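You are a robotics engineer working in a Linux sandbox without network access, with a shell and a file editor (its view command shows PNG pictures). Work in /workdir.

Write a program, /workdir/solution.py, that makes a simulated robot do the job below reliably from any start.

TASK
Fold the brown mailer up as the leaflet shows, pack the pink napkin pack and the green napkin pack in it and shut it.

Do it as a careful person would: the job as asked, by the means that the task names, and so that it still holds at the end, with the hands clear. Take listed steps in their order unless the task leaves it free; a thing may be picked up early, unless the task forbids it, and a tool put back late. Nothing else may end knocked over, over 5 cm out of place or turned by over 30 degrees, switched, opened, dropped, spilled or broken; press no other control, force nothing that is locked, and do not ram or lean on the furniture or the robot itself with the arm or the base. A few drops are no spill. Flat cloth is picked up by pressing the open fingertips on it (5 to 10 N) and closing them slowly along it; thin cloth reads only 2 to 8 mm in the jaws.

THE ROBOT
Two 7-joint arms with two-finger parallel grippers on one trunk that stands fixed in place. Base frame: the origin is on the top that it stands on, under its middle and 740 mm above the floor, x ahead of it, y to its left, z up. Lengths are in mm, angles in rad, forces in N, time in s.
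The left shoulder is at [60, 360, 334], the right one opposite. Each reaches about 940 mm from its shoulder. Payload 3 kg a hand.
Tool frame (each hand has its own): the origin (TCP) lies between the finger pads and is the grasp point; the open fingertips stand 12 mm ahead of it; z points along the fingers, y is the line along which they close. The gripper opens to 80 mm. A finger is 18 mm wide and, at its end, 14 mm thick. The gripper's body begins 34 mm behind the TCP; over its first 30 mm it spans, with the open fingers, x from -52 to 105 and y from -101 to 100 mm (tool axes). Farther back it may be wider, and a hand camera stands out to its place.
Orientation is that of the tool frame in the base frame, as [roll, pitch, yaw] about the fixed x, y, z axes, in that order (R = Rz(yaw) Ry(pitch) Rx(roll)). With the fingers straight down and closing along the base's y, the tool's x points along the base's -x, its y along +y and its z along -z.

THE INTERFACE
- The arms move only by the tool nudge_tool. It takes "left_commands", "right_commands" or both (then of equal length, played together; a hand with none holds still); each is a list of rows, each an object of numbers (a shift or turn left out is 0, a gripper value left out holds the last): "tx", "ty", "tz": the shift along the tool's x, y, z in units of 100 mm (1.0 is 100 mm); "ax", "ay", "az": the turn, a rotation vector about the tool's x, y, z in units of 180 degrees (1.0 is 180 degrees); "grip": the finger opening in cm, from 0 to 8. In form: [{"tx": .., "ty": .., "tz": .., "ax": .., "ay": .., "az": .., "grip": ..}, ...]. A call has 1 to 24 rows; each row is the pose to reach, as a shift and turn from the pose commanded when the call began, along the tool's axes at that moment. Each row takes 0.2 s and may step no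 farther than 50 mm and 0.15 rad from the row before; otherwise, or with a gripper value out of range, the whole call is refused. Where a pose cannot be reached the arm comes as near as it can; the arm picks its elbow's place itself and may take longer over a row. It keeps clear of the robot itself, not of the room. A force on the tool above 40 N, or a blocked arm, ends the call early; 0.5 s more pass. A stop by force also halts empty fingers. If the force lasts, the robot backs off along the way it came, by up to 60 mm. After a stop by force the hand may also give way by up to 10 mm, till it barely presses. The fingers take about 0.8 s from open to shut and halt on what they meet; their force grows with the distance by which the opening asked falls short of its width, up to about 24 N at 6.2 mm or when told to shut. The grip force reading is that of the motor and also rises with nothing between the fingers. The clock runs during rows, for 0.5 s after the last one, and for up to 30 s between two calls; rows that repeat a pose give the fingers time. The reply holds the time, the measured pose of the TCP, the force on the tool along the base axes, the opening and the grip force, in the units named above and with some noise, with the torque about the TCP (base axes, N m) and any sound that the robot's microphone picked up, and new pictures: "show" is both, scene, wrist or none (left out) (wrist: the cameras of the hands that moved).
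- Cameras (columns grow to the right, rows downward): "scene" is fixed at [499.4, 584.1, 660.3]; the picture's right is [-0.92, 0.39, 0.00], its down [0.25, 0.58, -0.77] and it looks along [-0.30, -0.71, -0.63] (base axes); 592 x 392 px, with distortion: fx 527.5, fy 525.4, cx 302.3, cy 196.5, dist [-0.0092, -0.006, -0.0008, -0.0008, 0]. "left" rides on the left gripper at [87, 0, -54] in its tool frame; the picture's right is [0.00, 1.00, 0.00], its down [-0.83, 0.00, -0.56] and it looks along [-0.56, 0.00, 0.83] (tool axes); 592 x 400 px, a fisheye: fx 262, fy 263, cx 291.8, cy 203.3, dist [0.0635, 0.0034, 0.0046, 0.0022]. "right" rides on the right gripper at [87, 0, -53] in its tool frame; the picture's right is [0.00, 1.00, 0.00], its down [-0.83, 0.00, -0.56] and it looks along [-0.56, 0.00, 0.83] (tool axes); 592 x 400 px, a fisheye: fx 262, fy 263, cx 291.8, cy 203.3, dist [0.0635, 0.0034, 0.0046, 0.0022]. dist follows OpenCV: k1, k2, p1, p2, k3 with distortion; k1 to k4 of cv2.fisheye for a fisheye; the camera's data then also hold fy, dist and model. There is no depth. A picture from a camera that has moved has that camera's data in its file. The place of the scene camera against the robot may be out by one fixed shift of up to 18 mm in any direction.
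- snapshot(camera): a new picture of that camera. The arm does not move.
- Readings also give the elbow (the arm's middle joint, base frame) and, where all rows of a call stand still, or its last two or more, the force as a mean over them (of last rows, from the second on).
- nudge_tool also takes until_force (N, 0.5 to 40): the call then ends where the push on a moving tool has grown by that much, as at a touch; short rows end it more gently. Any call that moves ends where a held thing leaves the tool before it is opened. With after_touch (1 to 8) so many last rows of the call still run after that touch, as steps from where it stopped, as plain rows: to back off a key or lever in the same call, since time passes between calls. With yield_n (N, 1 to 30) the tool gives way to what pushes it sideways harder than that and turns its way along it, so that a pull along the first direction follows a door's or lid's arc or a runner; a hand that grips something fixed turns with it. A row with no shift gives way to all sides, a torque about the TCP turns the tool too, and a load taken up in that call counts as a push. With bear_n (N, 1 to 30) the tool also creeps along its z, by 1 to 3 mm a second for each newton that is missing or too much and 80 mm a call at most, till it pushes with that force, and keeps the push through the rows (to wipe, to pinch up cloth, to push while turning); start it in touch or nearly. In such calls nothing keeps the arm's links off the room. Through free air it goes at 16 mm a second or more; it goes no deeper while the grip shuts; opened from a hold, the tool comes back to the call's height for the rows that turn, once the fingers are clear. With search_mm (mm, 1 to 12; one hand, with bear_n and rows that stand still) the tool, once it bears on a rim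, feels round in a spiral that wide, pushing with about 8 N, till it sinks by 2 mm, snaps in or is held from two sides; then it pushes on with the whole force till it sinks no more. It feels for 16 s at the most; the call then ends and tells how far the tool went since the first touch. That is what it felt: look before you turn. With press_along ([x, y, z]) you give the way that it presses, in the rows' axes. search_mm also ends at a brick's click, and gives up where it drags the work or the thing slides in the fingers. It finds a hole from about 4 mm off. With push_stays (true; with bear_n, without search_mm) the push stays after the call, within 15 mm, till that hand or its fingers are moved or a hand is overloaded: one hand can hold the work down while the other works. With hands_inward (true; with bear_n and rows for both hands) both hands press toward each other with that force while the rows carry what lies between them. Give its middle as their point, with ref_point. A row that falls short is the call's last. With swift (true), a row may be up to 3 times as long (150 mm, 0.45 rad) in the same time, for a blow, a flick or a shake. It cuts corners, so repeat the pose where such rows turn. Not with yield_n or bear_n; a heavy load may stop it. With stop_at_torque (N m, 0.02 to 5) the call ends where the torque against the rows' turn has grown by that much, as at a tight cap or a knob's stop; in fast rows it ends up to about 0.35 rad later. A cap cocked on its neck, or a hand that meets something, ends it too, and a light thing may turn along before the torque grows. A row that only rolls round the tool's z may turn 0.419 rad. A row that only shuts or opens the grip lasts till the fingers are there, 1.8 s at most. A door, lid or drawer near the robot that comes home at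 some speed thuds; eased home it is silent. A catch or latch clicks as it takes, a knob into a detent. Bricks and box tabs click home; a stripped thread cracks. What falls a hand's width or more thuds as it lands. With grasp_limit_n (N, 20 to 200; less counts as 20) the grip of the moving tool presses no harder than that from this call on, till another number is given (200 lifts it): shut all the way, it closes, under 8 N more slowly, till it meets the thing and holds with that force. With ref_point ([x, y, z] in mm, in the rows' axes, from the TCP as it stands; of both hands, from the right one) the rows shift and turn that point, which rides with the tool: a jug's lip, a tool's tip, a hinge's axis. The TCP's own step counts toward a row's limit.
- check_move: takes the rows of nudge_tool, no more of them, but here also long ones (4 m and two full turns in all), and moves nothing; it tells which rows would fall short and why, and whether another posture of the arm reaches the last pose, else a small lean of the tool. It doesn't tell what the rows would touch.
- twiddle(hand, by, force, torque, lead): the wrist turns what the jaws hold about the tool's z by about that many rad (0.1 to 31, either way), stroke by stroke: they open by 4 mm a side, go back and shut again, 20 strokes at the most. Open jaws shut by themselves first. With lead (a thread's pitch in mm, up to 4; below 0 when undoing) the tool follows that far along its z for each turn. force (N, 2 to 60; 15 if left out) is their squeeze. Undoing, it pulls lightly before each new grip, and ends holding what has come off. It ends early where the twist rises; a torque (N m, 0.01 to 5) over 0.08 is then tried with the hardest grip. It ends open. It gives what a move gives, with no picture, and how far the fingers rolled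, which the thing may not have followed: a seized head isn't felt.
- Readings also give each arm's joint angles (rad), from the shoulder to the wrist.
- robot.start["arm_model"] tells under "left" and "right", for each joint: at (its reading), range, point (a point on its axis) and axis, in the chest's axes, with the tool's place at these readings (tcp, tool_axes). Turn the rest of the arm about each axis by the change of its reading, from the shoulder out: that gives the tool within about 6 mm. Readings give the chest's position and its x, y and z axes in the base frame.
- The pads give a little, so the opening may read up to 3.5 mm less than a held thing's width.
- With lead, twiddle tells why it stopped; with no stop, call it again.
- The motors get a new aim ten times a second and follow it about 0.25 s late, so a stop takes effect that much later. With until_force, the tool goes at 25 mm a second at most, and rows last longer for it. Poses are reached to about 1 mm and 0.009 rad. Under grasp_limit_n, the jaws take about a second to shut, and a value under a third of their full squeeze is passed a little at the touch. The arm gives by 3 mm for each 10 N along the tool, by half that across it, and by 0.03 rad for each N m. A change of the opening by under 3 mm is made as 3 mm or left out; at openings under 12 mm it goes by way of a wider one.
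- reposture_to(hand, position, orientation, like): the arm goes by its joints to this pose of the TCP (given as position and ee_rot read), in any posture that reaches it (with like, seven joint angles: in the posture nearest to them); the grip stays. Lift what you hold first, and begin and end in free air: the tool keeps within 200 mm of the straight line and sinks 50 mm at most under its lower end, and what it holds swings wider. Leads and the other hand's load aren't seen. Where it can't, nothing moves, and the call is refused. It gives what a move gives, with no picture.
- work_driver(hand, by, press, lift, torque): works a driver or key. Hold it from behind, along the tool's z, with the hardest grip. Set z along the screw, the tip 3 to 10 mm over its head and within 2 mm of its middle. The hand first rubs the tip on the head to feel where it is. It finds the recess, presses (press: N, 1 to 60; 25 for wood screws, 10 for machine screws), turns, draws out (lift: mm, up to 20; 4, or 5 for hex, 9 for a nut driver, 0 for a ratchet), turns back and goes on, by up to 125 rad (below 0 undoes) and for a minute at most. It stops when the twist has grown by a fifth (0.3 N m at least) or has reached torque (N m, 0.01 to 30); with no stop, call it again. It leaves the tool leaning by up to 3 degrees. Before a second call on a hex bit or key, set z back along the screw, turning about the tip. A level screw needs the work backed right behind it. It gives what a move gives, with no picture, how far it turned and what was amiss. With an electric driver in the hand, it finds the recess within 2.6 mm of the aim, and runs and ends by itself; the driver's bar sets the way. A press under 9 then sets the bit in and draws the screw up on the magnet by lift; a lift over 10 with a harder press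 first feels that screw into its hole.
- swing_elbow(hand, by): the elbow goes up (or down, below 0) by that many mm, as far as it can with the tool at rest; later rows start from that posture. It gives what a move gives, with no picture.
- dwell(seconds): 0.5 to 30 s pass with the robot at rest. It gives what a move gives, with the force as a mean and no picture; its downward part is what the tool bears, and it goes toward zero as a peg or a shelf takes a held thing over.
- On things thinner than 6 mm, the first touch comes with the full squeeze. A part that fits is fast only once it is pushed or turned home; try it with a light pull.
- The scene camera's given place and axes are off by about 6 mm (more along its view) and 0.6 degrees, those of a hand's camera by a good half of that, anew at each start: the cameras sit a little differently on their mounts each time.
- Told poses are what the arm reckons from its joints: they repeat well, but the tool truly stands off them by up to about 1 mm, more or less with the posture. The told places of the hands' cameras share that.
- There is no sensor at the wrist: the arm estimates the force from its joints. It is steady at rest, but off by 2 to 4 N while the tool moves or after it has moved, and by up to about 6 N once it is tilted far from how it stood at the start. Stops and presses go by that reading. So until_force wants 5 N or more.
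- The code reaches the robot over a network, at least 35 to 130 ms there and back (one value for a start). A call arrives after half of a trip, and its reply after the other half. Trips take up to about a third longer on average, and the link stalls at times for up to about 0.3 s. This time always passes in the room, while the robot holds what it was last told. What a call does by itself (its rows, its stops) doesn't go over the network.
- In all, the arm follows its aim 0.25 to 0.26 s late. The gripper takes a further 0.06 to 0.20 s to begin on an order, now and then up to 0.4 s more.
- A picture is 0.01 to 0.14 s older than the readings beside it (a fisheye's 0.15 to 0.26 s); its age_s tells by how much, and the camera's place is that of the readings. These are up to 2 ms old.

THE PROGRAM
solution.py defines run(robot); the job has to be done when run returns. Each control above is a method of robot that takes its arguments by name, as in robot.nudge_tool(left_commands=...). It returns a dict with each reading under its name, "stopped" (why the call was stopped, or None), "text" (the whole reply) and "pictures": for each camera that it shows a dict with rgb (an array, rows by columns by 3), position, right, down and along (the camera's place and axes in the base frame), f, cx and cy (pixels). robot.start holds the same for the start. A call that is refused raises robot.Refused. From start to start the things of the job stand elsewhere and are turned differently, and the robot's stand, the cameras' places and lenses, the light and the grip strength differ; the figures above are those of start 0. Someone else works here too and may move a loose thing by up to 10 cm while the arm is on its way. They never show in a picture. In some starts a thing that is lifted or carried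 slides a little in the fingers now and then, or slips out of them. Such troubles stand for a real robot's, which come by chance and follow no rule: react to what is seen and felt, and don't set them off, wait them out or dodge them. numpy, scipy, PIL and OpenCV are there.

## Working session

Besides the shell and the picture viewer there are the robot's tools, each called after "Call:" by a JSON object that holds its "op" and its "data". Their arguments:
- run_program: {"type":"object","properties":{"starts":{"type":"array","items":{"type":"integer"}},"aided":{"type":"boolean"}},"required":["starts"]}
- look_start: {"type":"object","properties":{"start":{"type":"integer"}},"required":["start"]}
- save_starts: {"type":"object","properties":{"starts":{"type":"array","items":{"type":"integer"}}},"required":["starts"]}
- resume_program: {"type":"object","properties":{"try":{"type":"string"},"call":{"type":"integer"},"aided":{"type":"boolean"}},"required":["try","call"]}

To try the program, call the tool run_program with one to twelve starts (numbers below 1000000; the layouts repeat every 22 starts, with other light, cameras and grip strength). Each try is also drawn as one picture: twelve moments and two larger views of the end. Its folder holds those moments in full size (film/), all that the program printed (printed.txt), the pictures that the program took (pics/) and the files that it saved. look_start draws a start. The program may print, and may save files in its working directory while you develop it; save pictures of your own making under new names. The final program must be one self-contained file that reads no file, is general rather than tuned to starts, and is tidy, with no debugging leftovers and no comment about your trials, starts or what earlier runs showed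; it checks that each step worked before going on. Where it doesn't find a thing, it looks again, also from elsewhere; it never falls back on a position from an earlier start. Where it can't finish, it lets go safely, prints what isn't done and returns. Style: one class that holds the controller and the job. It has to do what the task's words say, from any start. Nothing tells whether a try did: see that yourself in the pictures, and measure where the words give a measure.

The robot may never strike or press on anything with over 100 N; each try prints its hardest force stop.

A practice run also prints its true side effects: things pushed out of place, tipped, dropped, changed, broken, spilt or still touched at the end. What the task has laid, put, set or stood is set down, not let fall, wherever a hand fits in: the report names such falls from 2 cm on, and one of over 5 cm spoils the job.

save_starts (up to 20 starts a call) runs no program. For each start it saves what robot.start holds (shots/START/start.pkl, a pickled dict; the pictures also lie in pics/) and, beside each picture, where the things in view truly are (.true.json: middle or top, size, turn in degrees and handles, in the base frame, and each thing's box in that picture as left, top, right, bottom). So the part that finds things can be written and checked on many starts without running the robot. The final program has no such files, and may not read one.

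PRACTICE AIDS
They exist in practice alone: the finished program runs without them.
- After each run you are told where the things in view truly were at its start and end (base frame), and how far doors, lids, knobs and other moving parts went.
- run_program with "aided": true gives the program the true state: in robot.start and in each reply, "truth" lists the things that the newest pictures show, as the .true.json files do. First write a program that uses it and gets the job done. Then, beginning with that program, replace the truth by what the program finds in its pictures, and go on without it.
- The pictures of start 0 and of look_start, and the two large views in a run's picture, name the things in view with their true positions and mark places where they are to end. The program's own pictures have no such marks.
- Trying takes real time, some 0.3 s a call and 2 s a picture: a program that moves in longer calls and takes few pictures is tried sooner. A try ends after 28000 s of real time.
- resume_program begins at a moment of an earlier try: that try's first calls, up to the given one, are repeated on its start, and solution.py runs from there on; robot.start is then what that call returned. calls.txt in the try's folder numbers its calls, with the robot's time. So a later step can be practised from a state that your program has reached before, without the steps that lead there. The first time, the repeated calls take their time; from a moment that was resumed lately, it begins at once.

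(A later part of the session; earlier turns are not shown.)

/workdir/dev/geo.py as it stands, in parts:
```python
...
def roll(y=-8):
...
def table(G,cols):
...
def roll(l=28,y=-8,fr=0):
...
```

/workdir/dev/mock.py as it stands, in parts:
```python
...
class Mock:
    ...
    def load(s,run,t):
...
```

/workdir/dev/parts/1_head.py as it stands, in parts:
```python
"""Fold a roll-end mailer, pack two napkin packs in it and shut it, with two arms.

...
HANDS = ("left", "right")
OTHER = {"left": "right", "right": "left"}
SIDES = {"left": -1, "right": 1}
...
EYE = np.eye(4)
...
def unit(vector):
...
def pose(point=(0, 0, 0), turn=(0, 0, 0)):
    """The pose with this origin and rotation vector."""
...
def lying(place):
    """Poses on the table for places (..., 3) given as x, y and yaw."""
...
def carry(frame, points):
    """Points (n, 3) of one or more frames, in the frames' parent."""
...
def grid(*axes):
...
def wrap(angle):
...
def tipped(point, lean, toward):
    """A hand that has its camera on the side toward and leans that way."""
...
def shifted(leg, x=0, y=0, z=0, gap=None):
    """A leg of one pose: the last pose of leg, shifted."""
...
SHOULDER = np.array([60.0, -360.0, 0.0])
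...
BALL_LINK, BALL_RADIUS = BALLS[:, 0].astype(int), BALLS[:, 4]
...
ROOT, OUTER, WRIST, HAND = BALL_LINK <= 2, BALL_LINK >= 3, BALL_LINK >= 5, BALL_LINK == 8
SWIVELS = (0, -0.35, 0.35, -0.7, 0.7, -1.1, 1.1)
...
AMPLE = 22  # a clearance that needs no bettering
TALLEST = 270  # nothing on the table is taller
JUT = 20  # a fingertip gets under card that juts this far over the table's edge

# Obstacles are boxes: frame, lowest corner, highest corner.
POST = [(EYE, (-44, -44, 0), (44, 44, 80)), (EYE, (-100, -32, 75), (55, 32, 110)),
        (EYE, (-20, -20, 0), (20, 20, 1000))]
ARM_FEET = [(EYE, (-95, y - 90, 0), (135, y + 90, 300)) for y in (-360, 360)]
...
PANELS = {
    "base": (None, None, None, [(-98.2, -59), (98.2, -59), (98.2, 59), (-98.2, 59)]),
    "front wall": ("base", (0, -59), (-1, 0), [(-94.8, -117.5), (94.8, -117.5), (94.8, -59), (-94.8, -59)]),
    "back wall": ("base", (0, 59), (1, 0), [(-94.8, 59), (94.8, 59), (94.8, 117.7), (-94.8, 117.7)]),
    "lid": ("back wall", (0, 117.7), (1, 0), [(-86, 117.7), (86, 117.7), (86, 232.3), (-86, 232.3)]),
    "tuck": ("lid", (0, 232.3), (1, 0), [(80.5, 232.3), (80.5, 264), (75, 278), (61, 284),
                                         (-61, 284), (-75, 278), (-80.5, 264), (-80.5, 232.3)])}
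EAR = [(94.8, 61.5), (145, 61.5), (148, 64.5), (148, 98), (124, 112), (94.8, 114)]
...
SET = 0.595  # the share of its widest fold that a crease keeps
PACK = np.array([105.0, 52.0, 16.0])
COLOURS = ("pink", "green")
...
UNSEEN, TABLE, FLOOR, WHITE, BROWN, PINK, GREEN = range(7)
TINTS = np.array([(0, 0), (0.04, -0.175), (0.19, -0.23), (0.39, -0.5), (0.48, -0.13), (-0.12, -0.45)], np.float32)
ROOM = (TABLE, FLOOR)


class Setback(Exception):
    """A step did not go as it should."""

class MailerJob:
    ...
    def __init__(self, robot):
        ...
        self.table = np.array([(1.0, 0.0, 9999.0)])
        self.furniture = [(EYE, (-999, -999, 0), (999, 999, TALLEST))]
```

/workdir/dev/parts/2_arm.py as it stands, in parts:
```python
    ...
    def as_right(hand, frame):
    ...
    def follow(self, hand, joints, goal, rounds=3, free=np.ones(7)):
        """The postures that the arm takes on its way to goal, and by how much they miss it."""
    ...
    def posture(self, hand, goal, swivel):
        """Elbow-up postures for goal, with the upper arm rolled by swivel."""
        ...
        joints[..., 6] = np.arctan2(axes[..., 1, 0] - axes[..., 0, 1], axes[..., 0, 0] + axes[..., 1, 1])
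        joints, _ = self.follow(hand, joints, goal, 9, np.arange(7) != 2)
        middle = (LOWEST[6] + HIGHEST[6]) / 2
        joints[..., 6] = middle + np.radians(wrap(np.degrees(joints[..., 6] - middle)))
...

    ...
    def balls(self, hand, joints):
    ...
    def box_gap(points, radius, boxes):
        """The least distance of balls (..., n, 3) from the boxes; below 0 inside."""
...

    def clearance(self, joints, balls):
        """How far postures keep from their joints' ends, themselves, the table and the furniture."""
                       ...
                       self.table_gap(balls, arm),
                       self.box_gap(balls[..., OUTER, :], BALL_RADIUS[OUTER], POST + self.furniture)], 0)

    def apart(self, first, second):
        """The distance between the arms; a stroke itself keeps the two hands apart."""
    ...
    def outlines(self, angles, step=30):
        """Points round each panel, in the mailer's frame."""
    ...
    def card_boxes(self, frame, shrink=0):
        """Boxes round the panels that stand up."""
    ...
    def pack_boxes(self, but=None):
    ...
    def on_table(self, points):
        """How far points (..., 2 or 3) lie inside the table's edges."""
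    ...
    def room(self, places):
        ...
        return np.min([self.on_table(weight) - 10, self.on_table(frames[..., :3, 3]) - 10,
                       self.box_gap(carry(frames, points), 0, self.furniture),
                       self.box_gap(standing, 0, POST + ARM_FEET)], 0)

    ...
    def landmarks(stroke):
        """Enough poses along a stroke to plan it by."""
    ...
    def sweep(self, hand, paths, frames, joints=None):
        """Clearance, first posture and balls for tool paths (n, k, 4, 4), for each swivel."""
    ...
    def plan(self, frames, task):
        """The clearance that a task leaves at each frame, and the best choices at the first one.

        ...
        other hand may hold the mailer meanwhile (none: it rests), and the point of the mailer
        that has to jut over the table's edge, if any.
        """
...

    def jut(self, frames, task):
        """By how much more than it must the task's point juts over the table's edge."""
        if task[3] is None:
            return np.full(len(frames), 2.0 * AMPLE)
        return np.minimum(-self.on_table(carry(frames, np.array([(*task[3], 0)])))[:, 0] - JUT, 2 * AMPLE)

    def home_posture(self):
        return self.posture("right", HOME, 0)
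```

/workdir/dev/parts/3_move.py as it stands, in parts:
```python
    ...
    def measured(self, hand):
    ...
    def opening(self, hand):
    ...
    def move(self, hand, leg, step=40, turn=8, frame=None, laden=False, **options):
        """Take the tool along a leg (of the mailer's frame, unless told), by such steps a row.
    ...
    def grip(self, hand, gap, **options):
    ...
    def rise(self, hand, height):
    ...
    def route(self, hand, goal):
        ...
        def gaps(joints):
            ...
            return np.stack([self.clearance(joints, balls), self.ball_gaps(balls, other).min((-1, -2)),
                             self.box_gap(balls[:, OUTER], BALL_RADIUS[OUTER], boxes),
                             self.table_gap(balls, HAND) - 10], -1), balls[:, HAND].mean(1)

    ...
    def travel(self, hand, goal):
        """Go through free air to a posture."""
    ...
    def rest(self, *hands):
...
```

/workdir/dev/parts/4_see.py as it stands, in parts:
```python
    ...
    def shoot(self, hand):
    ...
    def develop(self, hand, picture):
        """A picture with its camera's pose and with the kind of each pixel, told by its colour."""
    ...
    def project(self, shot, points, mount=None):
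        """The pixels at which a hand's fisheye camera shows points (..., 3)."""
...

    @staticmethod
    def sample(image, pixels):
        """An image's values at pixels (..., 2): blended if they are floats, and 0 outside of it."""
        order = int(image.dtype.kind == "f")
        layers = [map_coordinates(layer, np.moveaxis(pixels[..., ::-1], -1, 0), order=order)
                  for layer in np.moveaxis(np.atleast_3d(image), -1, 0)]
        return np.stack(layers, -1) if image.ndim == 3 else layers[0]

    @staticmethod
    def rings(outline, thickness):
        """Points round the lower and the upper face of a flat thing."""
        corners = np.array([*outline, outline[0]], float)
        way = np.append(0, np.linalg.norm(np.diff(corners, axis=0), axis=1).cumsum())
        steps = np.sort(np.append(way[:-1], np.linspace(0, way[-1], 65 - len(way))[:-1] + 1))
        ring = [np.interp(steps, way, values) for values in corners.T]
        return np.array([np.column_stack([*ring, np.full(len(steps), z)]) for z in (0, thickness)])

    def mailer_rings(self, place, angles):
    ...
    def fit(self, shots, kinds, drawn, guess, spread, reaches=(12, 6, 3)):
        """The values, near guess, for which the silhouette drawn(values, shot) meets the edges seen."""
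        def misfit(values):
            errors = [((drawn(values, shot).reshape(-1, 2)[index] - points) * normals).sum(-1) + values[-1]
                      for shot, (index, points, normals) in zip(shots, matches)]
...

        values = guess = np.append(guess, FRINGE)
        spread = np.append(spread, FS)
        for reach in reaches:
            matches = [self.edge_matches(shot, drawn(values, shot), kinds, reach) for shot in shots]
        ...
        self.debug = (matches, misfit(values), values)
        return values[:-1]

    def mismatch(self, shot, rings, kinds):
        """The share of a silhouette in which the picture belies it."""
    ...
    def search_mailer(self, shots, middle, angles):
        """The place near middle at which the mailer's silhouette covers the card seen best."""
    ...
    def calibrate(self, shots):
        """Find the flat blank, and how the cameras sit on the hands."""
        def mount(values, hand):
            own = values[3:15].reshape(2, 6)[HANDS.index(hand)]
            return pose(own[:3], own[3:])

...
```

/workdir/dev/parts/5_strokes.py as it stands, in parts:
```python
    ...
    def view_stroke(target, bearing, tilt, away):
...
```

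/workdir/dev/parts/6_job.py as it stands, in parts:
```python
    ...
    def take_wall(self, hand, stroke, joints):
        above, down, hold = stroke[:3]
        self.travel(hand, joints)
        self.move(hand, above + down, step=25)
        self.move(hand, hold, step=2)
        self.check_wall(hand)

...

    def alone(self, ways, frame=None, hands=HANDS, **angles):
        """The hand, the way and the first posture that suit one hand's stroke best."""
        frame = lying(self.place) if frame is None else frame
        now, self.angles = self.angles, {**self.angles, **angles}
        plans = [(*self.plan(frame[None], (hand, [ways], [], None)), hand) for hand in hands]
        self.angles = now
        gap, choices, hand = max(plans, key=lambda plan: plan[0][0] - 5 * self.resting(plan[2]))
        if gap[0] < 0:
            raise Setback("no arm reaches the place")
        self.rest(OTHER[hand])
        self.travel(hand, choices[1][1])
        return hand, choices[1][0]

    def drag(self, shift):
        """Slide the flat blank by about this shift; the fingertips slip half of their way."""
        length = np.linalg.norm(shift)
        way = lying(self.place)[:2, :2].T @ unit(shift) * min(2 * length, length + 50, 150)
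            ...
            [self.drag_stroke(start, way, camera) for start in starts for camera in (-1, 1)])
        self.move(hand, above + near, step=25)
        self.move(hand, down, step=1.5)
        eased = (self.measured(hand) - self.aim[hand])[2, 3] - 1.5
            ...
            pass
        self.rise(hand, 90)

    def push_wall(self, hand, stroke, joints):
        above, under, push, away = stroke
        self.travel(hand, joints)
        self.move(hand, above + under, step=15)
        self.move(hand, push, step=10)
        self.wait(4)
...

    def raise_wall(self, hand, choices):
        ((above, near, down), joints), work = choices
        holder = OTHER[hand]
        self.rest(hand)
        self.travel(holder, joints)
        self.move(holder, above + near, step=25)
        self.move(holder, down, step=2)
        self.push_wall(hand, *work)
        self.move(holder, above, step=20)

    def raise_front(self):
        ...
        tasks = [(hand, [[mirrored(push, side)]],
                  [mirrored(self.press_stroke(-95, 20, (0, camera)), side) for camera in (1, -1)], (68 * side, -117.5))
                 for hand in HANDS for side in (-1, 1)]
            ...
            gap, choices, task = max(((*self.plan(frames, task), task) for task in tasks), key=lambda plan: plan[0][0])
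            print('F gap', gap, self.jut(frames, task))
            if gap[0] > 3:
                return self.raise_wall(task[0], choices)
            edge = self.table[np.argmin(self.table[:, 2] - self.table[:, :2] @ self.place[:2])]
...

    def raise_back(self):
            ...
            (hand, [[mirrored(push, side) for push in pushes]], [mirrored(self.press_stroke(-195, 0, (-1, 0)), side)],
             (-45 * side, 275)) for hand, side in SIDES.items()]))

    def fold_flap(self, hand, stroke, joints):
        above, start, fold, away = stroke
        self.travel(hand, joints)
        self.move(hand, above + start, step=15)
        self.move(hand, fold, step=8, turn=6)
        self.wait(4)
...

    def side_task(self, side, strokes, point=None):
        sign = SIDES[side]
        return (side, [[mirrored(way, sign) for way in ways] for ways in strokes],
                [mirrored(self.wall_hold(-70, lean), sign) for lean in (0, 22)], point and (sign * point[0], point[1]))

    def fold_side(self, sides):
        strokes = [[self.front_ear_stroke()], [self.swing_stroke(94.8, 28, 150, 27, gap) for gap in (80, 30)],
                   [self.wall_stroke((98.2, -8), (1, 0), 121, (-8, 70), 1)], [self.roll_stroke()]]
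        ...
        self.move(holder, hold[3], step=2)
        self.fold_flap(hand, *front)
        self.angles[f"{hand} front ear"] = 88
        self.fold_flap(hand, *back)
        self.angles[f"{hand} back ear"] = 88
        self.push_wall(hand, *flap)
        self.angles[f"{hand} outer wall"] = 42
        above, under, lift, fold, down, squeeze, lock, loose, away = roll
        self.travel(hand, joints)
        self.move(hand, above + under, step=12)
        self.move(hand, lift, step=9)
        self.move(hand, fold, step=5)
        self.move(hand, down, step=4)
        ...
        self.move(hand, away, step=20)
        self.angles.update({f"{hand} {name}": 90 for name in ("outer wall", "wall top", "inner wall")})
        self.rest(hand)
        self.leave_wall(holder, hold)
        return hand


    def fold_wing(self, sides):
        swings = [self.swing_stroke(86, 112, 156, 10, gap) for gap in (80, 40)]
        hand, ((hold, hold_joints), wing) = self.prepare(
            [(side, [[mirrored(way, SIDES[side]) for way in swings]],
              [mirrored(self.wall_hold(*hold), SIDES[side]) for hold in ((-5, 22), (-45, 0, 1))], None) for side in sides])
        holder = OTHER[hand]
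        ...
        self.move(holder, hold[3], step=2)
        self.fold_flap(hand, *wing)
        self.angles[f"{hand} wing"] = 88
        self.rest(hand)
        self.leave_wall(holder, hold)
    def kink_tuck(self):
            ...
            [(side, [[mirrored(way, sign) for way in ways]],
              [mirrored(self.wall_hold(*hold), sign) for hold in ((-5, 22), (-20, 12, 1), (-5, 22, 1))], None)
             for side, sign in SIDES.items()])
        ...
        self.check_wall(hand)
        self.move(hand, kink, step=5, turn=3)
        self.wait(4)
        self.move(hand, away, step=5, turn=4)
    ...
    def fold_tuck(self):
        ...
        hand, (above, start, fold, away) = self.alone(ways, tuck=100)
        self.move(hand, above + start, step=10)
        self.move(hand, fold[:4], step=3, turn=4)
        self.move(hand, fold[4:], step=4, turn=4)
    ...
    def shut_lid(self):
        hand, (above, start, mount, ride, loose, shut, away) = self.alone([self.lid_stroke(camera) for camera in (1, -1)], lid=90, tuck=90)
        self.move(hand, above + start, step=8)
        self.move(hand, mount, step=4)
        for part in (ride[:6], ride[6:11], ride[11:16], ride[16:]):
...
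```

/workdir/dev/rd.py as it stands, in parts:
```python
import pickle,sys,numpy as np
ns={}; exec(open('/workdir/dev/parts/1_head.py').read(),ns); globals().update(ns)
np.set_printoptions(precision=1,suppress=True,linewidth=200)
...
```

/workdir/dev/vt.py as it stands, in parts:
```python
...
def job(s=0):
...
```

View /workdir/v/a.png

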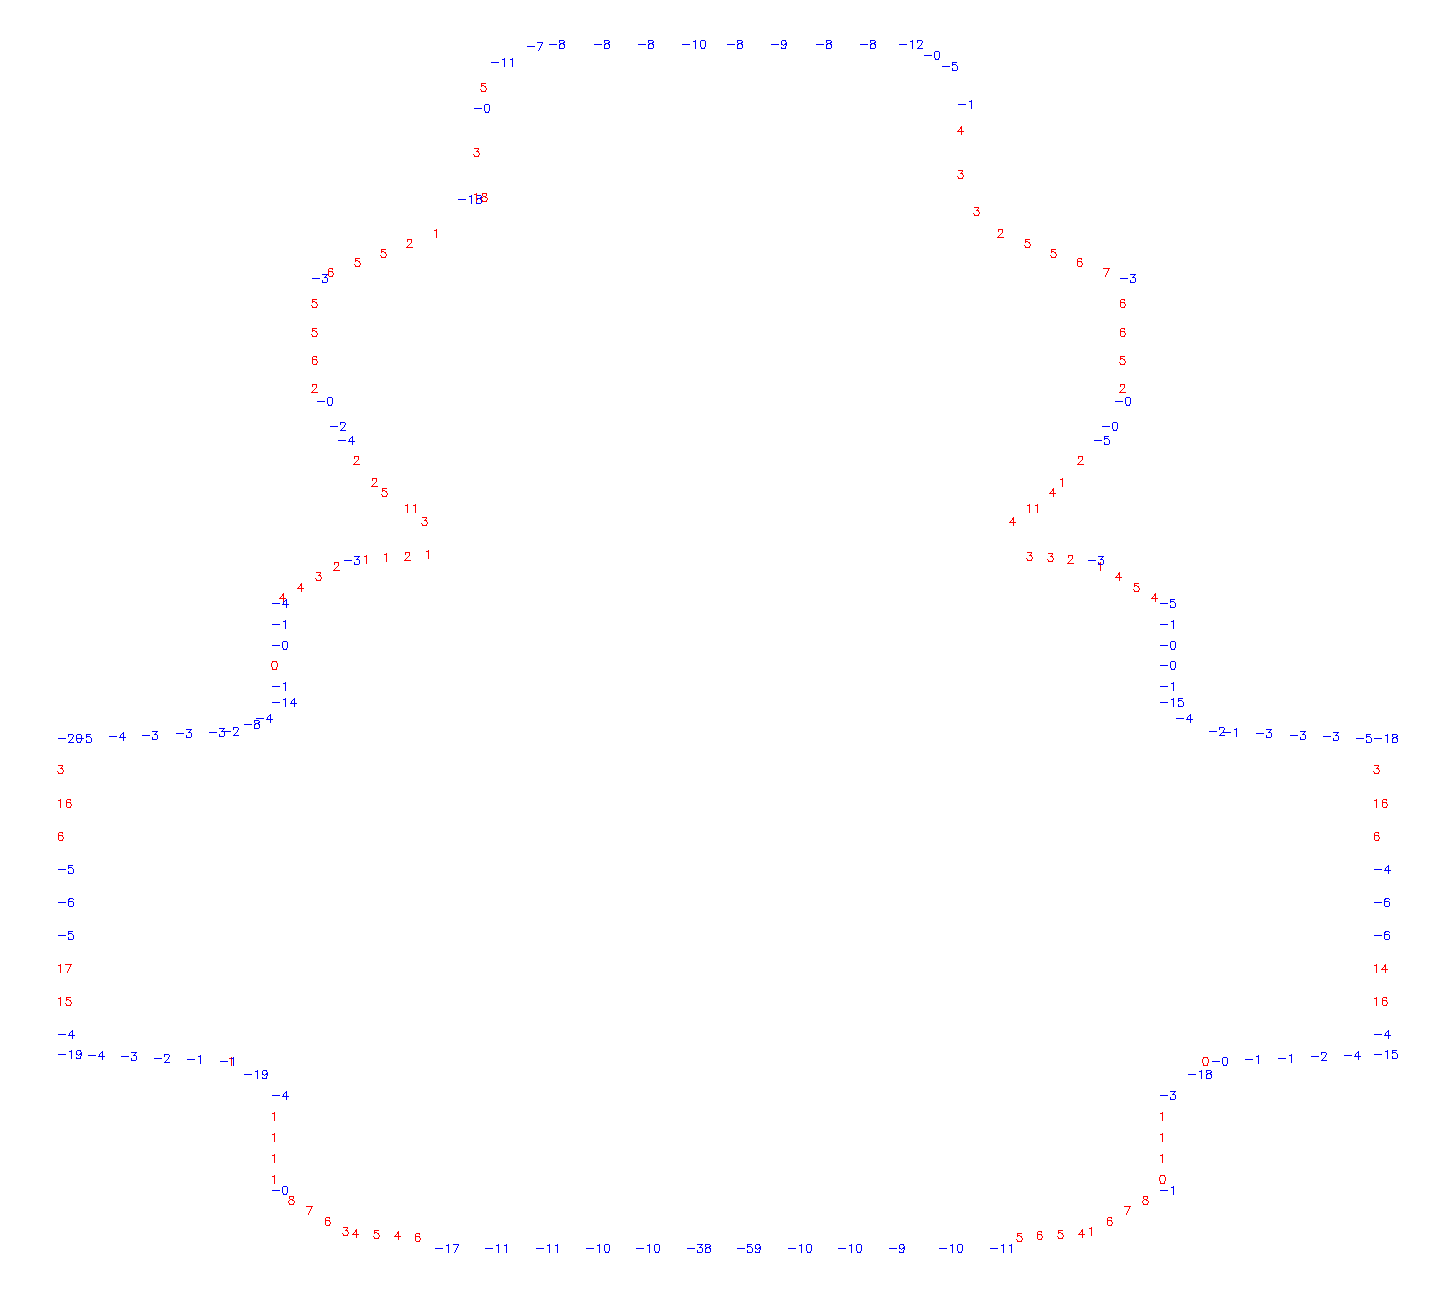

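```bash
cd /workdir/dev; python3 - <<'E'
def sub(p,a,b,n=1):
    s=open(p).read(); assert s.count(a)>=1,(p,a); open(p,'w').write(s.replace(a,b) if n==0 else s.replace(a,b,n))
H='parts/1_head.py'; A='parts/2_arm.py'; M='parts/3_move.py'; V='parts/4_see.py'; S='parts/5_strokes.py'; J='parts/6_job.py'
sub(H,'[(-94.8, -117.5), (94.8, -117.5)','[(-94.8, -116.7), (94.8, -116.7)')
sub(H,'(61, 284),','(61, 283.3),'); sub(H,'(-61, 284),','(-61, 283.3),')
sub(H,'''ROOM = (TABLE, FLOOR)
''','''ROOM = (TABLE, FLOOR)
FRINGE = 0.8  # a thing's colour spreads by so many pixels past its edge
CELL = 2  # the map of the table's plane
MAP = np.stack(np.meshgrid(np.arange(-600, 900, CELL), np.arange(-1100, 1100, CELL), 0, indexing="ij"), -1)[:, :, 0]
''')
sub(H,'''        self.furniture = [(EYE, (-999, -999, 0), (999, 999, TALLEST))]
''','''        self.clutter = np.full(MAP.shape[:2], -999.0)
        self.seen_angles = dict(self.angles)
        self.packed = {}
''')
sub(H,'''JUT = 20  # a fingertip gets under card that juts this far over the table's edge
''','''JUT = 20  # a fingertip gets under card that juts this far over the table's edge
INLAND = (0, 0, 55)  # the middle of the folded mailer keeps this far from the table's edge
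''')
sub(A,'''                       self.box_gap(balls[..., OUTER, :], BALL_RADIUS[OUTER], POST + self.furniture)], 0)
''','''                       self.box_gap(balls[..., OUTER, :], BALL_RADIUS[OUTER], POST),
                       self.clutter_gap(balls[..., OUTER, :], BALL_RADIUS[OUTER])], 0)
''')
sub(A,'''    def clearance(''','''    def clutter_gap(self, points, radius):
        """The least distance of balls (..., n, 3) from what else stands on the table."""
        cell = np.clip((points[..., :2] - MAP[0, 0, :2]) / CELL, 0, np.subtract(MAP.shape[:2], 1)).astype(int)
        beside, above = self.clutter[cell[..., 0], cell[..., 1]], points[..., 2] - TALLEST
        inside = np.minimum(np.maximum(beside, above), 0)
        return (np.hypot(np.maximum(beside, 0), np.maximum(above, 0)) + inside - radius).min(-1)

    def clearance(''')
sub(A,'''                       self.box_gap(carry(frames, points), 0, self.furniture),
''','''                       self.clutter_gap(carry(frames, points), 0),
                       self.box_gap(carry(frames, points), 0, self.pack_boxes()),
''')
s=open(A).read(); a=s.index('    def jut('); b=s.index('    def home_posture')
s=s[:a]+'''    def jut(self, frames, task):
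        """By how much a task's point lies farther inside the table's edge than it must, or outside."""
        if task[3] is None:
            return np.full(len(frames), 2.0 * AMPLE)
        x, y, inside = task[3]
        return np.minimum(np.sign(inside) * (self.on_table(carry(frames, np.array([(x, y, 0)])))[:, 0] - inside), 2 * AMPLE)

    def grasp_plan(self, hand, colour, leans):
        """The clearance, stroke and first posture of the best way, however odd, to take up a pack."""
        frame, mailer = lying(self.packs[colour]), lying(self.place)
        boxes = self.card_boxes(mailer)
        best = (-999, None, None)
        for lean, end in itertools.product(leans, (1, -1)):
            stroke = self.pick_stroke(end, lean)
            path = frame @ self.landmarks(stroke)
            seeds = np.tile(self.posture(hand, path[0], 0), (75, 1))
            swing, seeds[:, 2], seeds[:, 4] = grid((-1.1, 0, 1.1), (-1.1, -0.5, 0, 0.5, 1.1), (-2.2, -1, 0, 1, 2.2)).T
            seeds[:, 0] += swing
            seeds[:, 3] = np.minimum(seeds[:, 3], 2.8)
            seeds = self.unwound(self.follow(hand, seeds, path[0], 20)[0])
            least, _, swept = self.sweep(hand, path[None], mailer[None, None], seeds[None])
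            resting = self.balls(OTHER[hand], self.home_posture())
            least = np.min([least[0], self.apart(swept[0], resting).min(-1),
                            self.box_gap(swept[0][..., HAND, :], BALL_RADIUS[HAND], boxes).min(-1) + 10], 0)
            score = np.minimum(least, 1.5 * AMPLE) - np.abs(seeds[:, [2, 4]]) @ (2, 3) - abs(lean) / 3
            if least[score.argmax()] > 0 and score.max() > best[0]:
                best = (score.max(), stroke, seeds[score.argmax()])
        return best

'''+s[b:]
s=s.replace('''        joints, _ = self.follow(hand, joints, goal, 9, np.arange(7) != 2)
        middle =''','''        return self.unwound(self.follow(hand, joints, goal, 9, np.arange(7) != 2)[0])

    @staticmethod
    def unwound(joints):
        middle =''')
s=s.replace('''that has to jut over the table's edge, if any.''','''that has to lie so far inside the table's edge (below 0: outside), if any.''')
open(A,'w').write(s)
sub(M,'self.box_gap(balls[:, OUTER], BALL_RADIUS[OUTER], boxes),','self.box_gap(balls[:, OUTER], BALL_RADIUS[OUTER] + 45 * bool(self.carried), boxes),')
sub(V,'''        values = guess = np.append(guess, FRINGE)
        spread = np.append(spread, FS)
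''','''        values = guess = np.array(guess, float)
''')
sub(V,'+ values[-1]','+ FRINGE'); sub(V,'return values[:-1]','return values'); sub(V,'values[3:15]','values[3:]')
open(V,'a').write('''    def map_table(self, shots):
        """Find the table's edges, and what else stands on it."""
        def seen_as(*kinds):
            return np.isin(views, kinds).any(0)

        def opened(mask, size):
            return cv2.morphologyEx(mask.astype(np.uint8), cv2.MORPH_OPEN, np.ones((size // CELL | 1,) * 2, np.uint8))

        views = np.array([self.sample(shot["kind"], self.project(shot, MAP)) for shot in shots])
        count, blobs, stats, _ = cv2.connectedComponentsWithStats(opened(seen_as(TABLE) & ~seen_as(FLOOR), 14))
        top = np.isin(blobs, [blob for blob in range(1, count) if stats[blob, cv2.CC_STAT_AREA] * CELL ** 2 > 12000])
        if not top.any():
            raise Setback("the table is not to be seen")
        corners = cv2.boxPoints(cv2.minAreaRect(MAP[top][:, :2].astype(np.float32))).astype(float)
        normals = unit(corners + np.roll(corners, 1, 0) - 2 * corners.mean(0))
        self.table = np.column_stack([normals, (normals * corners).sum(1)])
        flat = carry(np.linalg.inv(lying(self.place)), MAP)[..., :2]
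        blank = np.zeros((600, 600), np.uint8)
        for *_, outline in PANELS.values():
            cv2.fillPoly(blank, [np.int32(outline) + 300], 1)
        known = seen_as(TABLE, PINK, GREEN) | (self.sample(blank, flat + 300) > 0)
        known |= (self.box_gap(MAP[:, :, None], 0, POST + ARM_FEET) < 15) | (self.on_table(MAP) < 0)
        unknown = opened(~known, 70)
        self.clutter = CELL * (cv2.distanceTransform(1 - unknown, cv2.DIST_L2, 5).clip(0, 999)
                               - cv2.distanceTransform(unknown, cv2.DIST_L2, 5))

    def match_mailer(self, shots):
        """Fit the mailer's place and folds to pictures; gives how badly they match."""
        def badness(place, angles):
            return np.mean([self.mismatch(shot, self.mailer_rings(place, angles), (BROWN, ROOM)) for shot in shots])

        def refined(place, angles):
            names = [name for name in PANELS if abs(angles[name]) > 3 or name in moved]
            values = self.fit(shots, (BROWN, ROOM), lambda values, shot: self.project(shot, self.mailer_rings(
                values[:3], {**angles, **dict(zip(names, values[3:]))})),
                [*place] + [angles[name] for name in names], [30, 30, 10] + [8 if name in moved else 2 for name in names])
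            place, angles = values[:3], {**angles, **dict(zip(names, values[3:]))}
            return badness(place, angles), place, angles

        def refolded(place, angles):
            for name in moved * 2:
                angles = min(({**angles, name: angle} for angle in (angles[name], *range(0, 100, 12))),
                             key=lambda trial: badness(place, trial) + abs(trial[name] - self.angles[name]) / 3e4)
            return refined(place, angles)

        moved = [name for name in PANELS if abs(self.angles[name] - self.seen_angles[name]) > 0.01]
        found = [refined(self.place, self.angles)]
        if found[0][0] > GOOD_MATCH:
            found.append(refolded(*found[0][1:]))
        for angles in [self.angles] + [self.seen_angles] * bool(moved):
            if min(entry[0] for entry in found) > GOOD_MATCH:
                found.append(refined(self.search_mailer(shots, self.place[:2], angles), angles))
                found.append(refolded(*found[-1][1:]))
        return min(found, key=lambda entry: entry[0])

    def pack_rings(self, frame):
        return carry(frame, self.rings(grid((-1, 1), (-1, 1))[[0, 1, 3, 2]] * PACK[:2] / 2, PACK[2]))[None]

    def match_pack(self, shots, colour):
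        """The place of a pack that lies flat in the pictures, or None."""
        kind = PINK + COLOURS.index(colour)
        cells = MAP[::2, ::2] + (0, 0, 12)
        found = []
        for shot in shots:
            mask = (self.sample(shot["kind"], self.project(shot, cells)) == kind) & (self.on_table(cells) > -30)
            mask = cv2.morphologyEx(mask.astype(np.uint8), cv2.MORPH_CLOSE, np.ones((5, 5), np.uint8))
            for contour in cv2.findContours(mask, cv2.RETR_EXTERNAL, cv2.CHAIN_APPROX_SIMPLE)[0]:
                middle, size, yaw = cv2.minAreaRect(cells[contour[:, 0, 1], contour[:, 0, 0], :2].astype(np.float32))
                odd = np.abs(np.sort(size)[::-1] - PACK[:2]).sum()
                if odd < 45:
                    found.append((odd, [*middle, yaw + 90 * (size[0] < size[1])], shot))
        if not found:
            return None
        _, place, shot = min(found, key=lambda entry: entry[0])
        return self.fit([shot], ((kind, WHITE), (*ROOM, BROWN)), lambda values, shot: self.project(
            shot, self.pack_rings(lying(values))), place, (10, 10, 10), (8, 4, 3))

    def match_load(self, hand, held):
        """How the pack sits in the hand; held is how it was taken."""
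        def slid(values):
            return pose((values[0], 0, values[1]), (0, values[2], 0)) @ held

        shot = self.shoot(hand)
        kinds = (PINK + COLOURS.index(self.carried), WHITE), (*ROOM, BROWN)
        tcp = self.measured(hand)
        guess = min(grid(range(-18, 19, 6), (0, 6), range(-12, 37, 8)), key=lambda values: np.abs(values).sum() / 2e3
                    + self.mismatch(shot, self.pack_rings(tcp @ slid(values)), (kinds[0][0], kinds[1])))
        return slid(self.fit([shot], kinds, lambda values, shot: self.project(
            shot, self.pack_rings(tcp @ slid(values))), guess, (5, 3, 5)))

    # ---------------------------------------------------------------- looking

    def view(self, target, bearings, tilt, away, frame=EYE, hands=HANDS):
        """A picture of a point, from the first of these bearings that an arm reaches with ease."""
        ways = [self.view_stroke(target, bearing, tilt, away) for bearing in bearings]
        return self.shoot(self.alone(ways, frame, hands)[0])

    def tour(self, *stops):
        """Pictures of the whole table from both hands; each stop is written for the right hand."""
        return [self.view((x, y * sign), [bearing * sign + turn for turn in (0, -20, 20)], tilt, away, hands=[hand])
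                for hand, sign in SIDES.items() for (x, y), bearing, tilt, away in stops]

    def survey(self):
        for hand in HANDS:
            self.rise(hand, max(0, TALLEST + 72 - self.aim[hand][2, 3]))
        self.rest(*HANDS)
        for _ in range(3):
            shots = self.tour(*OVERVIEWS, ((190, 0), -50, 30, 520), ((190, 0), 50, 30, 520))
            close = shots[1:4] + shots[5:]
            self.place = self.search_mailer(close[1::2], (150, 0), self.angles)
            self.calibrate(close)
            rings = self.mailer_rings(self.place, self.angles)
            if max(self.mismatch(shot, rings, (BROWN, ROOM)) for shot in close) < FAIR_MATCH:
                break
        else:
            raise Setback("the flat mailer is not to be seen")
        self.map_table(shots)
        for colour in COLOURS:
            self.packs[colour] = self.match_pack(shots, colour)
            if self.packs[colour] is None:
                del self.packs[colour]
                self.find_pack(colour)

    def find_mailer(self):
        """Look where the mailer lies now, and how far its creases have folded."""
        frame, shots = lying(self.place), []
        target, tilt = ((0, 30), 30) if self.angles["back wall"] > 10 else ((0, 60), 20)
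        for turn in (0, -50, 50):
            shots.append(self.view(target, np.add((-90, -70, -110, -50, -130, -20, -160), turn), tilt, 470, frame))
            if self.angles["tuck"] > 10:
                shots.append(self.view((0, 10), (-10, -170, 20, 160, -35, -145), 45, 480, frame))
            badness, place, angles = self.match_mailer(shots)
            if badness < (FAIR_MATCH if turn else GOOD_MATCH):
                self.place, self.angles, self.seen_angles = place, angles, dict(angles)
                return
            shots = shots[-2:]
        raise Setback("the mailer does not look as it should")

    def find_pack(self, colour, near=None):
        """Look for a pack near a point first, then all over the table, and note where it lies."""
        looks = [lambda: self.tour(*OVERVIEWS), lambda: self.tour(((190, -300), 20, 25, 500), ((190, 0), 0, 25, 500))]
        if near is not None:
            looks.insert(0, lambda: [self.view(near, range(-180, 180, 45), 15, 400)])
        for look in looks:
            try:
                place = self.match_pack(look(), colour)
            except Setback:
                continue
            if place is not None:
                return self.note_pack(colour, place)
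        raise Setback(f"the {colour} pack is not to be seen")

    def note_pack(self, colour, place):
        own = carry(np.linalg.inv(lying(self.place)), np.array([(*place[:2], 0)]))[0, :2]
        self.packs.pop(colour, None)
        if self.rolled() == 2 and (np.abs(own) < (75, 45)).all():
            self.packed[colour] = own
        else:
            self.packs[colour] = place

    def glance(self, hand):
        """Make sure that the mailer still lies where it was seen."""
        shot = self.shoot(hand)
        rings = self.mailer_rings((0, 0, 0), self.angles)
        place = self.fit([shot], (BROWN, ROOM), lambda values, shot: self.project(shot, carry(lying(values), rings)),
                         self.place, (8, 8, 3), (24, 12, 6))
        return place, self.mismatch(shot, carry(lying(self.place), rings), (BROWN, ROOM)), self.mismatch(shot, carry(lying(place), rings), (BROWN, ROOM))

''')
sub(H,'''CELL = 2''','''GOOD_MATCH, FAIR_MATCH = 0.012, 0.06  # shares of a silhouette that a picture may belie
OVERVIEWS = ((70, -600), 180, -4, 450), ((260, -150), 180, 6, 480)  # target, bearing, tilt, distance
CELL = 2''')
open(S,'a').write('''
    @staticmethod
    def pick_stroke(end, lean):
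        """Take a pack by its long sides, nearer to one end."""
        down = [(tipped((22 * end, 0, 4 + abs(lean) / 6), lean, (end, 0)), 80)]
        return [shifted(down, z=90), shifted(down, z=24), down]

    @staticmethod
    def stow_stroke(x, rear=74.5, low=4, height=21):
        """Bring a pack that reaches so far behind and below the fingertips in along the back wall."""
        down = [(tipped((x, 57.5 - rear, height), 0, (0, -1)), 0)]
        over = shifted(down, z=67 + low - height)
        loose = shifted(down, z=0.5, gap=60)
        return [shifted(over, y=-40, z=45), shifted(over, y=-20) + over, down, loose,
                shifted(loose, z=50) + shifted(loose, y=-40, z=95)]
''')
E
python3 - <<'E'
p='/workdir/dev/parts/6_job.py'; s=open(p).read()
a=s.index('    def alone('); b=s.index('    def drag(')
s=s[:a]+'''    def alone(self, ways, frame=None, hands=HANDS, **angles):
        """Take the hand that suits a stroke best to its start; gives the hand and the way."""
        mailer = EYE if self.place is None else lying(self.place)
        change = EYE if frame is None else np.linalg.inv(mailer) @ frame
        ways = [[[(change @ aim, gap) for aim, gap in leg] for leg in way] for way in ways]
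        now, self.angles = self.angles, {**self.angles, **angles}
        plans = [(*self.plan(mailer[None], (hand, [ways], [], None)), hand) for hand in hands]
        self.angles = now
        gap, choices, hand = max(plans, key=lambda plan: plan[0][0] - 5 * self.resting(plan[2]))
        if gap[0] < 0:
            raise Setback("no arm reaches the place")
        self.rest(OTHER[hand])
        self.travel(hand, choices[1][1])
        return hand, choices[1][0]

'''+s[b:]
s=s.replace('''        self.move(hand, above + near, step=25)
        self.move(hand, down, step=1.5)''','''        self.glance(hand)
        self.move(hand, above + near, step=25)
        self.move(hand, down, step=1.5)''')
s=s.replace('''        self.rise(hand, 90)

''','''        self.rise(hand, 90)
        self.place = self.place + (*(0.55 * lying(self.place)[:2, :2] @ way), 0)

''')
s=s.replace('''        self.travel(hand, joints)
        self.move(hand, above + down, step=25)
        self.move(hand, hold, step=2)''','''        self.travel(hand, joints)
        self.glance(hand)
        self.move(hand, above + down, step=25)
        self.move(hand, hold, step=2)''')
s=s.replace('''    def push_wall(self, hand, stroke, joints):
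        above, under, push, away = stroke
        self.travel(hand, joints)
        self.move(hand, above + under, step=15)
''','''    def push_wall(self, hand, stroke, joints, **angles):
        above, under, push, away = stroke
        self.travel(hand, joints)
        self.move(hand, above + under, step=15)
        self.angles.update(angles)
''')
s=s.replace('def raise_wall(self, hand, choices):','def raise_wall(self, hand, choices, **angles):')
s=s.replace('''        self.travel(holder, joints)
        self.move(holder, above + near, step=25)''','''        self.travel(holder, joints)
        self.glance(holder)
        self.move(holder, above + near, step=25)''')
s=s.replace('''        self.push_wall(hand, *work)
''','''        self.push_wall(hand, *work, **angles)
''')
s=s.replace("(68 * side, -117.5))","(68 * side, -117, -JUT))").replace("            print('F gap', gap, self.jut(frames, task))\n","")
s=s.replace("return self.raise_wall(task[0], choices)",'return self.raise_wall(task[0], choices, **{"front wall": 82})')
s=s.replace("(-45 * side, 275)) for hand, side in SIDES.items()]))",'(-45 * side, 275, -JUT)) for hand, side in SIDES.items()]), **{"back wall": 78, "lid": 7})')
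s=s.replace('''    def fold_flap(self, hand, stroke, joints):
        above, start, fold, away = stroke
        self.travel(hand, joints)
        self.move(hand, above + start, step=15)
''','''    def fold_flap(self, hand, stroke, joints, name, angle):
        above, start, fold, away = stroke
        self.travel(hand, joints)
        self.move(hand, above + start, step=15)
        self.angles[f"{hand} {name}"] = angle
''')
s=s.replace("point and (sign * point[0], point[1]))","(sign * point[0], point[1], -JUT))").replace("strokes, point=None)","strokes, point)")
s=s.replace('''        self.fold_flap(hand, *front)
        self.angles[f"{hand} front ear"] = 88
        self.fold_flap(hand, *back)
        self.angles[f"{hand} back ear"] = 88
        self.push_wall(hand, *flap)
        self.angles[f"{hand} outer wall"] = 42
''','''        self.fold_flap(hand, *front, "front ear", 88)
        self.fold_flap(hand, *back, "back ear", 88)
        self.push_wall(hand, *flap, **{f"{hand} outer wall": 38})
''')
s=s.replace('''        self.move(hand, lift, step=9)
''','''        self.angles.update({f"{hand} {name}": 90 for name in ("outer wall", "wall top", "inner wall", "front ear", "back ear")})
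        self.angles.update({"front wall": 89, "back wall": 89})
        self.move(hand, lift, step=9)
''')
s=s.replace('''        self.angles.update({f"{hand} {name}": 90 for name in ("outer wall", "wall top", "inner wall")})
        self.rest(hand)
        self.leave_wall(holder, hold)
        return hand

''','''        self.rest(hand)
        self.leave_wall(holder, hold)
''')
s=s.replace("def fold_side(self, sides):\n",'''def fold_side(self):
        sides = [side for side in SIDES if self.angles[f"{side} outer wall"] < 80]
''')
s=s.replace("def fold_wing(self, sides):\n",'''def fold_wing(self):
        sides = [side for side in SIDES if self.angles[f"{side} wing"] < WING_SET]
''')
s=s.replace("(-45, 0, 1))], None)","(-45, 0, 1))], INLAND)").replace("(-5, 22, 1))], None)","(-5, 22, 1))], INLAND)")
s=s.replace('''        self.fold_flap(hand, *wing)
        self.angles[f"{hand} wing"] = 88
''','''        self.fold_flap(hand, *wing, "wing", 92)
''')
s=s.replace('''        self.move(hand, kink, step=5, turn=3)
''','''        self.angles.update(tuck=22, lid=1.5)
        self.move(hand, kink, step=5, turn=3)
''')
s=s.replace('''        self.move(hand, above + start, step=10)
        self.move(hand, fold[:4]''','''        self.glance(hand)
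        self.move(hand, above + start, step=10)
        self.angles.update(tuck=62, lid=2)
        self.move(hand, fold[:4]''')
s=s.replace('''        self.move(hand, above + start, step=8)
''','''        self.glance(hand)
        self.move(hand, above + start, step=8)
        self.angles.update(lid=90, tuck=89)
''')
s=s.rstrip('\n')+'''

    # ---------------------------------------------------------------- packing

    def pick(self, hand, colour, stroke, joints):
        """Take up a pack; gives its pose in the tool's frame."""
        above, near, down = stroke
        self.rest(OTHER[hand])
        self.travel(hand, joints)
        self.move(hand, above, frame=lying(self.packs[colour]))
        planned, place = self.packs[colour], self.match_pack([self.shoot(hand)], colour)
        if place is None:
            raise Setback(f"the {colour} pack is not where it was")
        place[2] = planned[2] + wrap(2 * (place[2] - planned[2])) / 2
        self.packs[colour], frame = place, lying(place)
        if (np.abs(place - planned) > (15, 15, 12)).any():
            raise Setback(f"the {colour} pack has been moved")
        self.move(hand, above + near, step=20, frame=frame)
        self.move(hand, down, step=5, frame=frame, until_force=15)
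        self.grip(hand, 0)
        self.carried = colour
        self.check_load(hand)
        self.move(hand, shifted(down, z=90, gap=0), step=15, frame=frame, laden=True)
        self.check_load(hand)
        return np.linalg.inv(down[0][0])

    def check_load(self, hand):
        if abs(self.opening(hand) - PACK[1]) > 9:
            raise Setback(f"the {self.carried} pack is not in the hand")

    def remoteness(self, places):
        """How far places lie from the stretch of the table where the mailer is folded."""
        return np.linalg.norm(places[..., :2] - (self.table[self.table[:, 0].argmax(), 2] - 100, 0), axis=-1)

    def parking(self, hand, colour, stroke):
        """The worth of the best free spot for a pack, the spot, and the first posture there."""
        spots = grid(range(120, 640, 20), range(-760, 761, 20), [0])
        mailer = carry(lying(self.place), np.vstack(list(self.outlines(self.angles).values()))) * (1, 1, 0)
        spots = spots[np.min([
            self.on_table(spots) - 68, self.clutter_gap(spots[:, None], 75),
            self.box_gap(spots[:, None], 85, self.pack_boxes(colour) + ARM_FEET + POST),
            np.linalg.norm(spots[:, None] - mailer, axis=-1).min(1) - 110], 0) > 0]
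        reach = np.linalg.norm(spots - self.as_right(hand, pose(SHOULDER))[:3, 3], axis=1)
        spots = spots[(reach > 270) & (reach < 780)]
        worth = np.minimum(self.remoteness(spots), 540) - np.linalg.norm(spots[:, :2] - self.packs[colour][:2], axis=1) / 20
        for index in np.argsort(-worth)[:60:3]:
            places = spots[index] + grid([0], [0], range(0, 360, 45))
            least, first, _ = self.sweep(hand, lying(places)[:, None] @ self.landmarks(stroke),
                                         np.tile(lying(self.place), (len(places), 1, 1, 1)))
            score = np.minimum(least, 1.5 * AMPLE) - 2 * np.abs(SWIVELS) - 2 * np.abs(first[..., 6] + 0.8)
            best = np.unravel_index(score.argmax(), score.shape)
            if least[best] > AMPLE:
                return worth[index], places[best[0]], first[best]
        return -999, None, None

    def set_down(self, hand, stroke, spot, joints):
        above, near, down = stroke
        self.travel(hand, joints)
        self.check_load(hand)
        self.move(hand, shifted(above, gap=0) + shifted(near, gap=0), step=15, frame=lying(spot), laden=True)
        self.move(hand, shifted(down, z=1, gap=0), step=5, frame=lying(spot))
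        self.packs[self.carried], self.carried = spot, None
        self.move(hand, shifted(down, z=1.5) * 5, frame=lying(spot))
        self.move(hand, above, step=20, frame=lying(spot))

    def park(self, colour):
        """Lay a pack out of the mailer's way, where it is easy to take up again."""
        plans = []
        for hand in HANDS:
            ease, stroke, joints = self.grasp_plan(hand, colour, (0, -25, 25))
            if stroke:
                worth, *spot = self.parking(hand, colour, stroke)
                plans.append((worth + 3 * ease, hand, stroke, joints, spot))
        if not plans or max(plan[0] for plan in plans) < 0:
            raise Setback(f"no arm can lay the {colour} pack aside")
        _, hand, stroke, joints, spot = max(plans, key=lambda plan: plan[0])
        self.pick(hand, colour, stroke, joints)
        self.set_down(hand, stroke, *spot)
        place = self.match_pack([self.shoot(hand)], colour)
        if place is None:
            raise Setback(f"the {colour} pack does not lie where it was laid")
        self.packs[colour] = place

    def stow(self, colour):
        """Lay a pack in the mailer, beside the other one."""
        grasps = {hand: self.grasp_plan(hand, colour, [0]) for hand in HANDS}
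        easiest = max(grasp[0] for grasp in grasps.values())
        if easiest == -999:
            return self.park(colour)
        other = next(iter(self.packed.values()), (-30, 0))
        x, height = -30 * np.sign(other[0]), 21 + 3 * (abs(other[0]) < 23)
        hand, (_, (_, joints)) = self.prepare([(hand, [[self.stow_stroke(x)]], [], INLAND)
                                               for hand in HANDS if grasps[hand][0] > easiest - 12])
        held = self.pick(hand, colour, *grasps[hand][1:])
        self.travel(hand, joints)
        self.check_load(hand)
        corners = self.pack_rings(self.match_load(hand, held))
        above, over, down, loose, away = self.stow_stroke(x, -corners[..., 0].min(), corners[..., 2].max() - 12, height)
        self.glance(hand)
        self.move(hand, above + over, step=8, laden=True)
        self.move(hand, down, step=5, until_force=15)
        self.packs[colour], self.carried = self.place.copy(), None
        self.move(hand, loose * 4)
        self.move(hand, away, step=15)
        self.find_pack(colour, self.place[:2])

    # ---------------------------------------------------------------- the job

    def rolled(self):
        return sum(self.angles[f"{side} outer wall"] > 80 for side in SIDES)

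    def let_go(self):
        """Free both hands and take them up and away."""
        for hand in HANDS:
            try:
                if self.carried and abs(self.opening(hand) - PACK[1]) < 9:
                    stroke = self.pick_stroke(1, 0)
                    self.rise(hand, max(0, 120 - self.aim[hand][2, 3]))
                    self.set_down(hand, stroke, *self.parking(hand, self.carried, stroke)[1:])
                elif self.aim[hand][2, 3] < 240:
                    back = [(self.aim[hand] @ pose((0, 0, -1)), min(80, self.opening(hand) + 24))]
                    self.move(hand, back * 4 + [(back[0][0] @ pose((0, 0, -45)), None)], step=10, frame=EYE)
                    self.rise(hand, np.clip(170 - self.aim[hand][2, 3], 20, 100))
            except (Setback, self.robot.Refused) as setback:
                print(f"While letting go: {setback}.")
        self.carried = None

    def until(self, done, what, action, colour=None, attempts=4):
        """Repeat an action until the pictures show that it has worked."""
        for _ in range(attempts):
            if done():
                return
            try:
                action(colour) if colour else action()
            except (Setback, self.robot.Refused) as setback:
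                print(f"Setback ({what}): {setback}.")
                near = min((self.aim[hand][:3, 3] for hand in HANDS), key=lambda point: point[2] + 999 * (point[2] > 335))[:2]
                self.let_go()
                if colour:
                    self.find_pack(colour, near)
            else:
                if colour and not self.rolled():
                    continue
            self.find_mailer()
        if not done():
            raise Setback(f"{what} did not work")

    def run(self):
        def folded(name, least):
            return lambda: min(angle for panel, angle in self.angles.items() if panel.endswith(name)) > least

        self.survey()
        for colour in sorted(COLOURS, key=lambda colour: -self.remoteness(self.packs[colour])):
            self.until(lambda: self.remoteness(self.packs[colour]) > 440, f"laying the {colour} pack aside", self.park, colour)
        self.until(folded("front wall", 68), "raising the front wall", self.raise_front)
        self.until(folded("back wall", 62), "raising the back wall", self.raise_back)
        self.until(folded("outer wall", 80), "rolling the side walls", self.fold_side)
        for colour in COLOURS:
            self.until(lambda: colour in self.packed, f"packing the {colour} pack", self.stow, colour, 6)
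        self.until(folded("wing", WING_SET), "folding the lid's wings", self.fold_wing, attempts=5)
        self.until(folded("tuck", 14), "creasing the tuck", self.kink_tuck)
        self.until(folded("tuck", 50), "folding the tuck", self.fold_tuck)
        self.until(folded("lid", 85), "shutting the lid", self.shut_lid)
        self.rest(*HANDS)
'''
open(p,'w').write(s)
p='/workdir/dev/parts/1_head.py'; s=open(p).read()
s=s.replace('PACK = np','WING_SET = 83  # a wing folded less than this lands on the side wall\nPACK = np'); open(p,'w').write(s)
E
cat > t6.py <<'E'
exec(open('vt.py').read())
ims=[]
for s in (0,3,8,13,14,15,17,19,20,27):
    D=pickle.load(open('/workdir/runs/040_start%d/shots.pkl'%s,'rb')); T=D[-1]['truth']; j=job(s); t=time.time()
    S=[j.develop(d['hand'],d['pic']) for d in D[2:]+D[:2]]
    j.place=j.search_mailer(S[2:6:2],(150,0),j.angles); j.calibrate(S[:6]); t1=time.time(); j.map_table(S); t2=time.time()
    o=[]
    for c in COLOURS:
        p=j.match_pack(S,c)
        if p is not None: p=p-tp(T,c+' napkin pack'); p[2]=wrap(2*p[2])/2
        o.append(p)
    print(s,EDGES[s%22],[(round(np.degrees(np.arctan2(r[1],r[0])),1),round(r[2])) for r in j.table.tolist()].__repr__().replace('np.float64',''),*o,'t %.1f %.1f %.1f'%(t1-t,t2-t1,time.time()-t2))
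    im=np.zeros(MAP.shape[:2]+(3,),np.uint8); im[j.on_table(MAP)>0]=(150,90,40); im[j.clutter<0]=255; im[j.box_gap(MAP[:,:,None],0,POST+ARM_FEET)<=0]=(0,0,200)
    for r in j.mailer_rings(j.place,j.angles): cv2.fillPoly(im,[((r[0,:,1::-1]+[1100,600])/2).astype(np.int32)],(40,110,180))
    if 'mailer leaflet' in T: cv2.polylines(im,[((carry(lying(tp(T,'mailer leaflet')),grid((-210,210),(-96,96),[0])[[0,1,3,2]])[:,1::-1]+[1100,600])/2).astype(np.int32)],True,(0,200,0),3)
    ims.append(cv2.resize(im,None,fx=.4,fy=.4,interpolation=cv2.INTER_AREA))
tile(ims,4)
E
python3 t6.py
```

```text
0 415 [((179.9), 339), ((-90.1), 736), ((-0.1), 396), ((89.9), 543)] [-0.2  3.   1.2] [-0.2  0.6 -0.1] t 1.2 1.1 0.4
3 298 [((180.0), 442), ((-90.0), 446), ((0.0), 298), ((90.0), 844)] [2.4 1.  0.9] [ 2.  -2.7 -0.2] t 1.2 1.1 0.4
8 298 [((90.0), 840), ((180.0), 438), ((-90.0), 444), ((0.0), 298)] [ 1.1 -1.3 -0.4] [ 4.7 -0.8  0.3] t 1.1 1.1 0.4
13 392 [((179.4), 344), ((-90.6), 640), ((-0.6), 395), ((89.4), 646)] [-6.   2.3 -1.2] [3.8 0.4 0.2] t 1.3 1.1 0.4
14 350 [((179.6), 394), ((-90.4), 793), ((-0.4), 347), ((89.6), 491)] [ 3.4 -1.3  0.7] [ 0.1  0.3 -0.6] t 1.3 1.3 0.4
15 402 [((90.3), 541), ((-179.7), 340), ((-89.7), 742), ((0.3), 394)] [6.3 4.2 3.9] [-3.7 -0.4  1.3] t 1.3 1.3 0.4
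17 438 [((180.0), 294), ((-90.0), 640), ((0.0), 444), ((90.0), 642)] [-3.6  2.  -0.8] [ 2.9  0.1 -0.4] t 1.3 1.2 0.4
19 650 [((90.4), 844), ((-179.6), 93), ((-89.6), 443), ((0.4), 646)] [1.  1.3 0.6] [1.5 1.2 0.1] t 1.2 1.2 0.4
20 650 [((180.0), 98), ((-90.0), 846), ((0.0), 640), ((90.0), 442)] [-0.5 -0.3 -0.4] [2.8 2.6 2.1] t 1.2 1.3 0.5
27 390 [((180.0), 342), ((-90.0), 640), ((0.0), 396), ((90.0), 646)] [0.6 2.  0.4] [0.4 1.1 0.3] t 1.2 1.1 0.4
```

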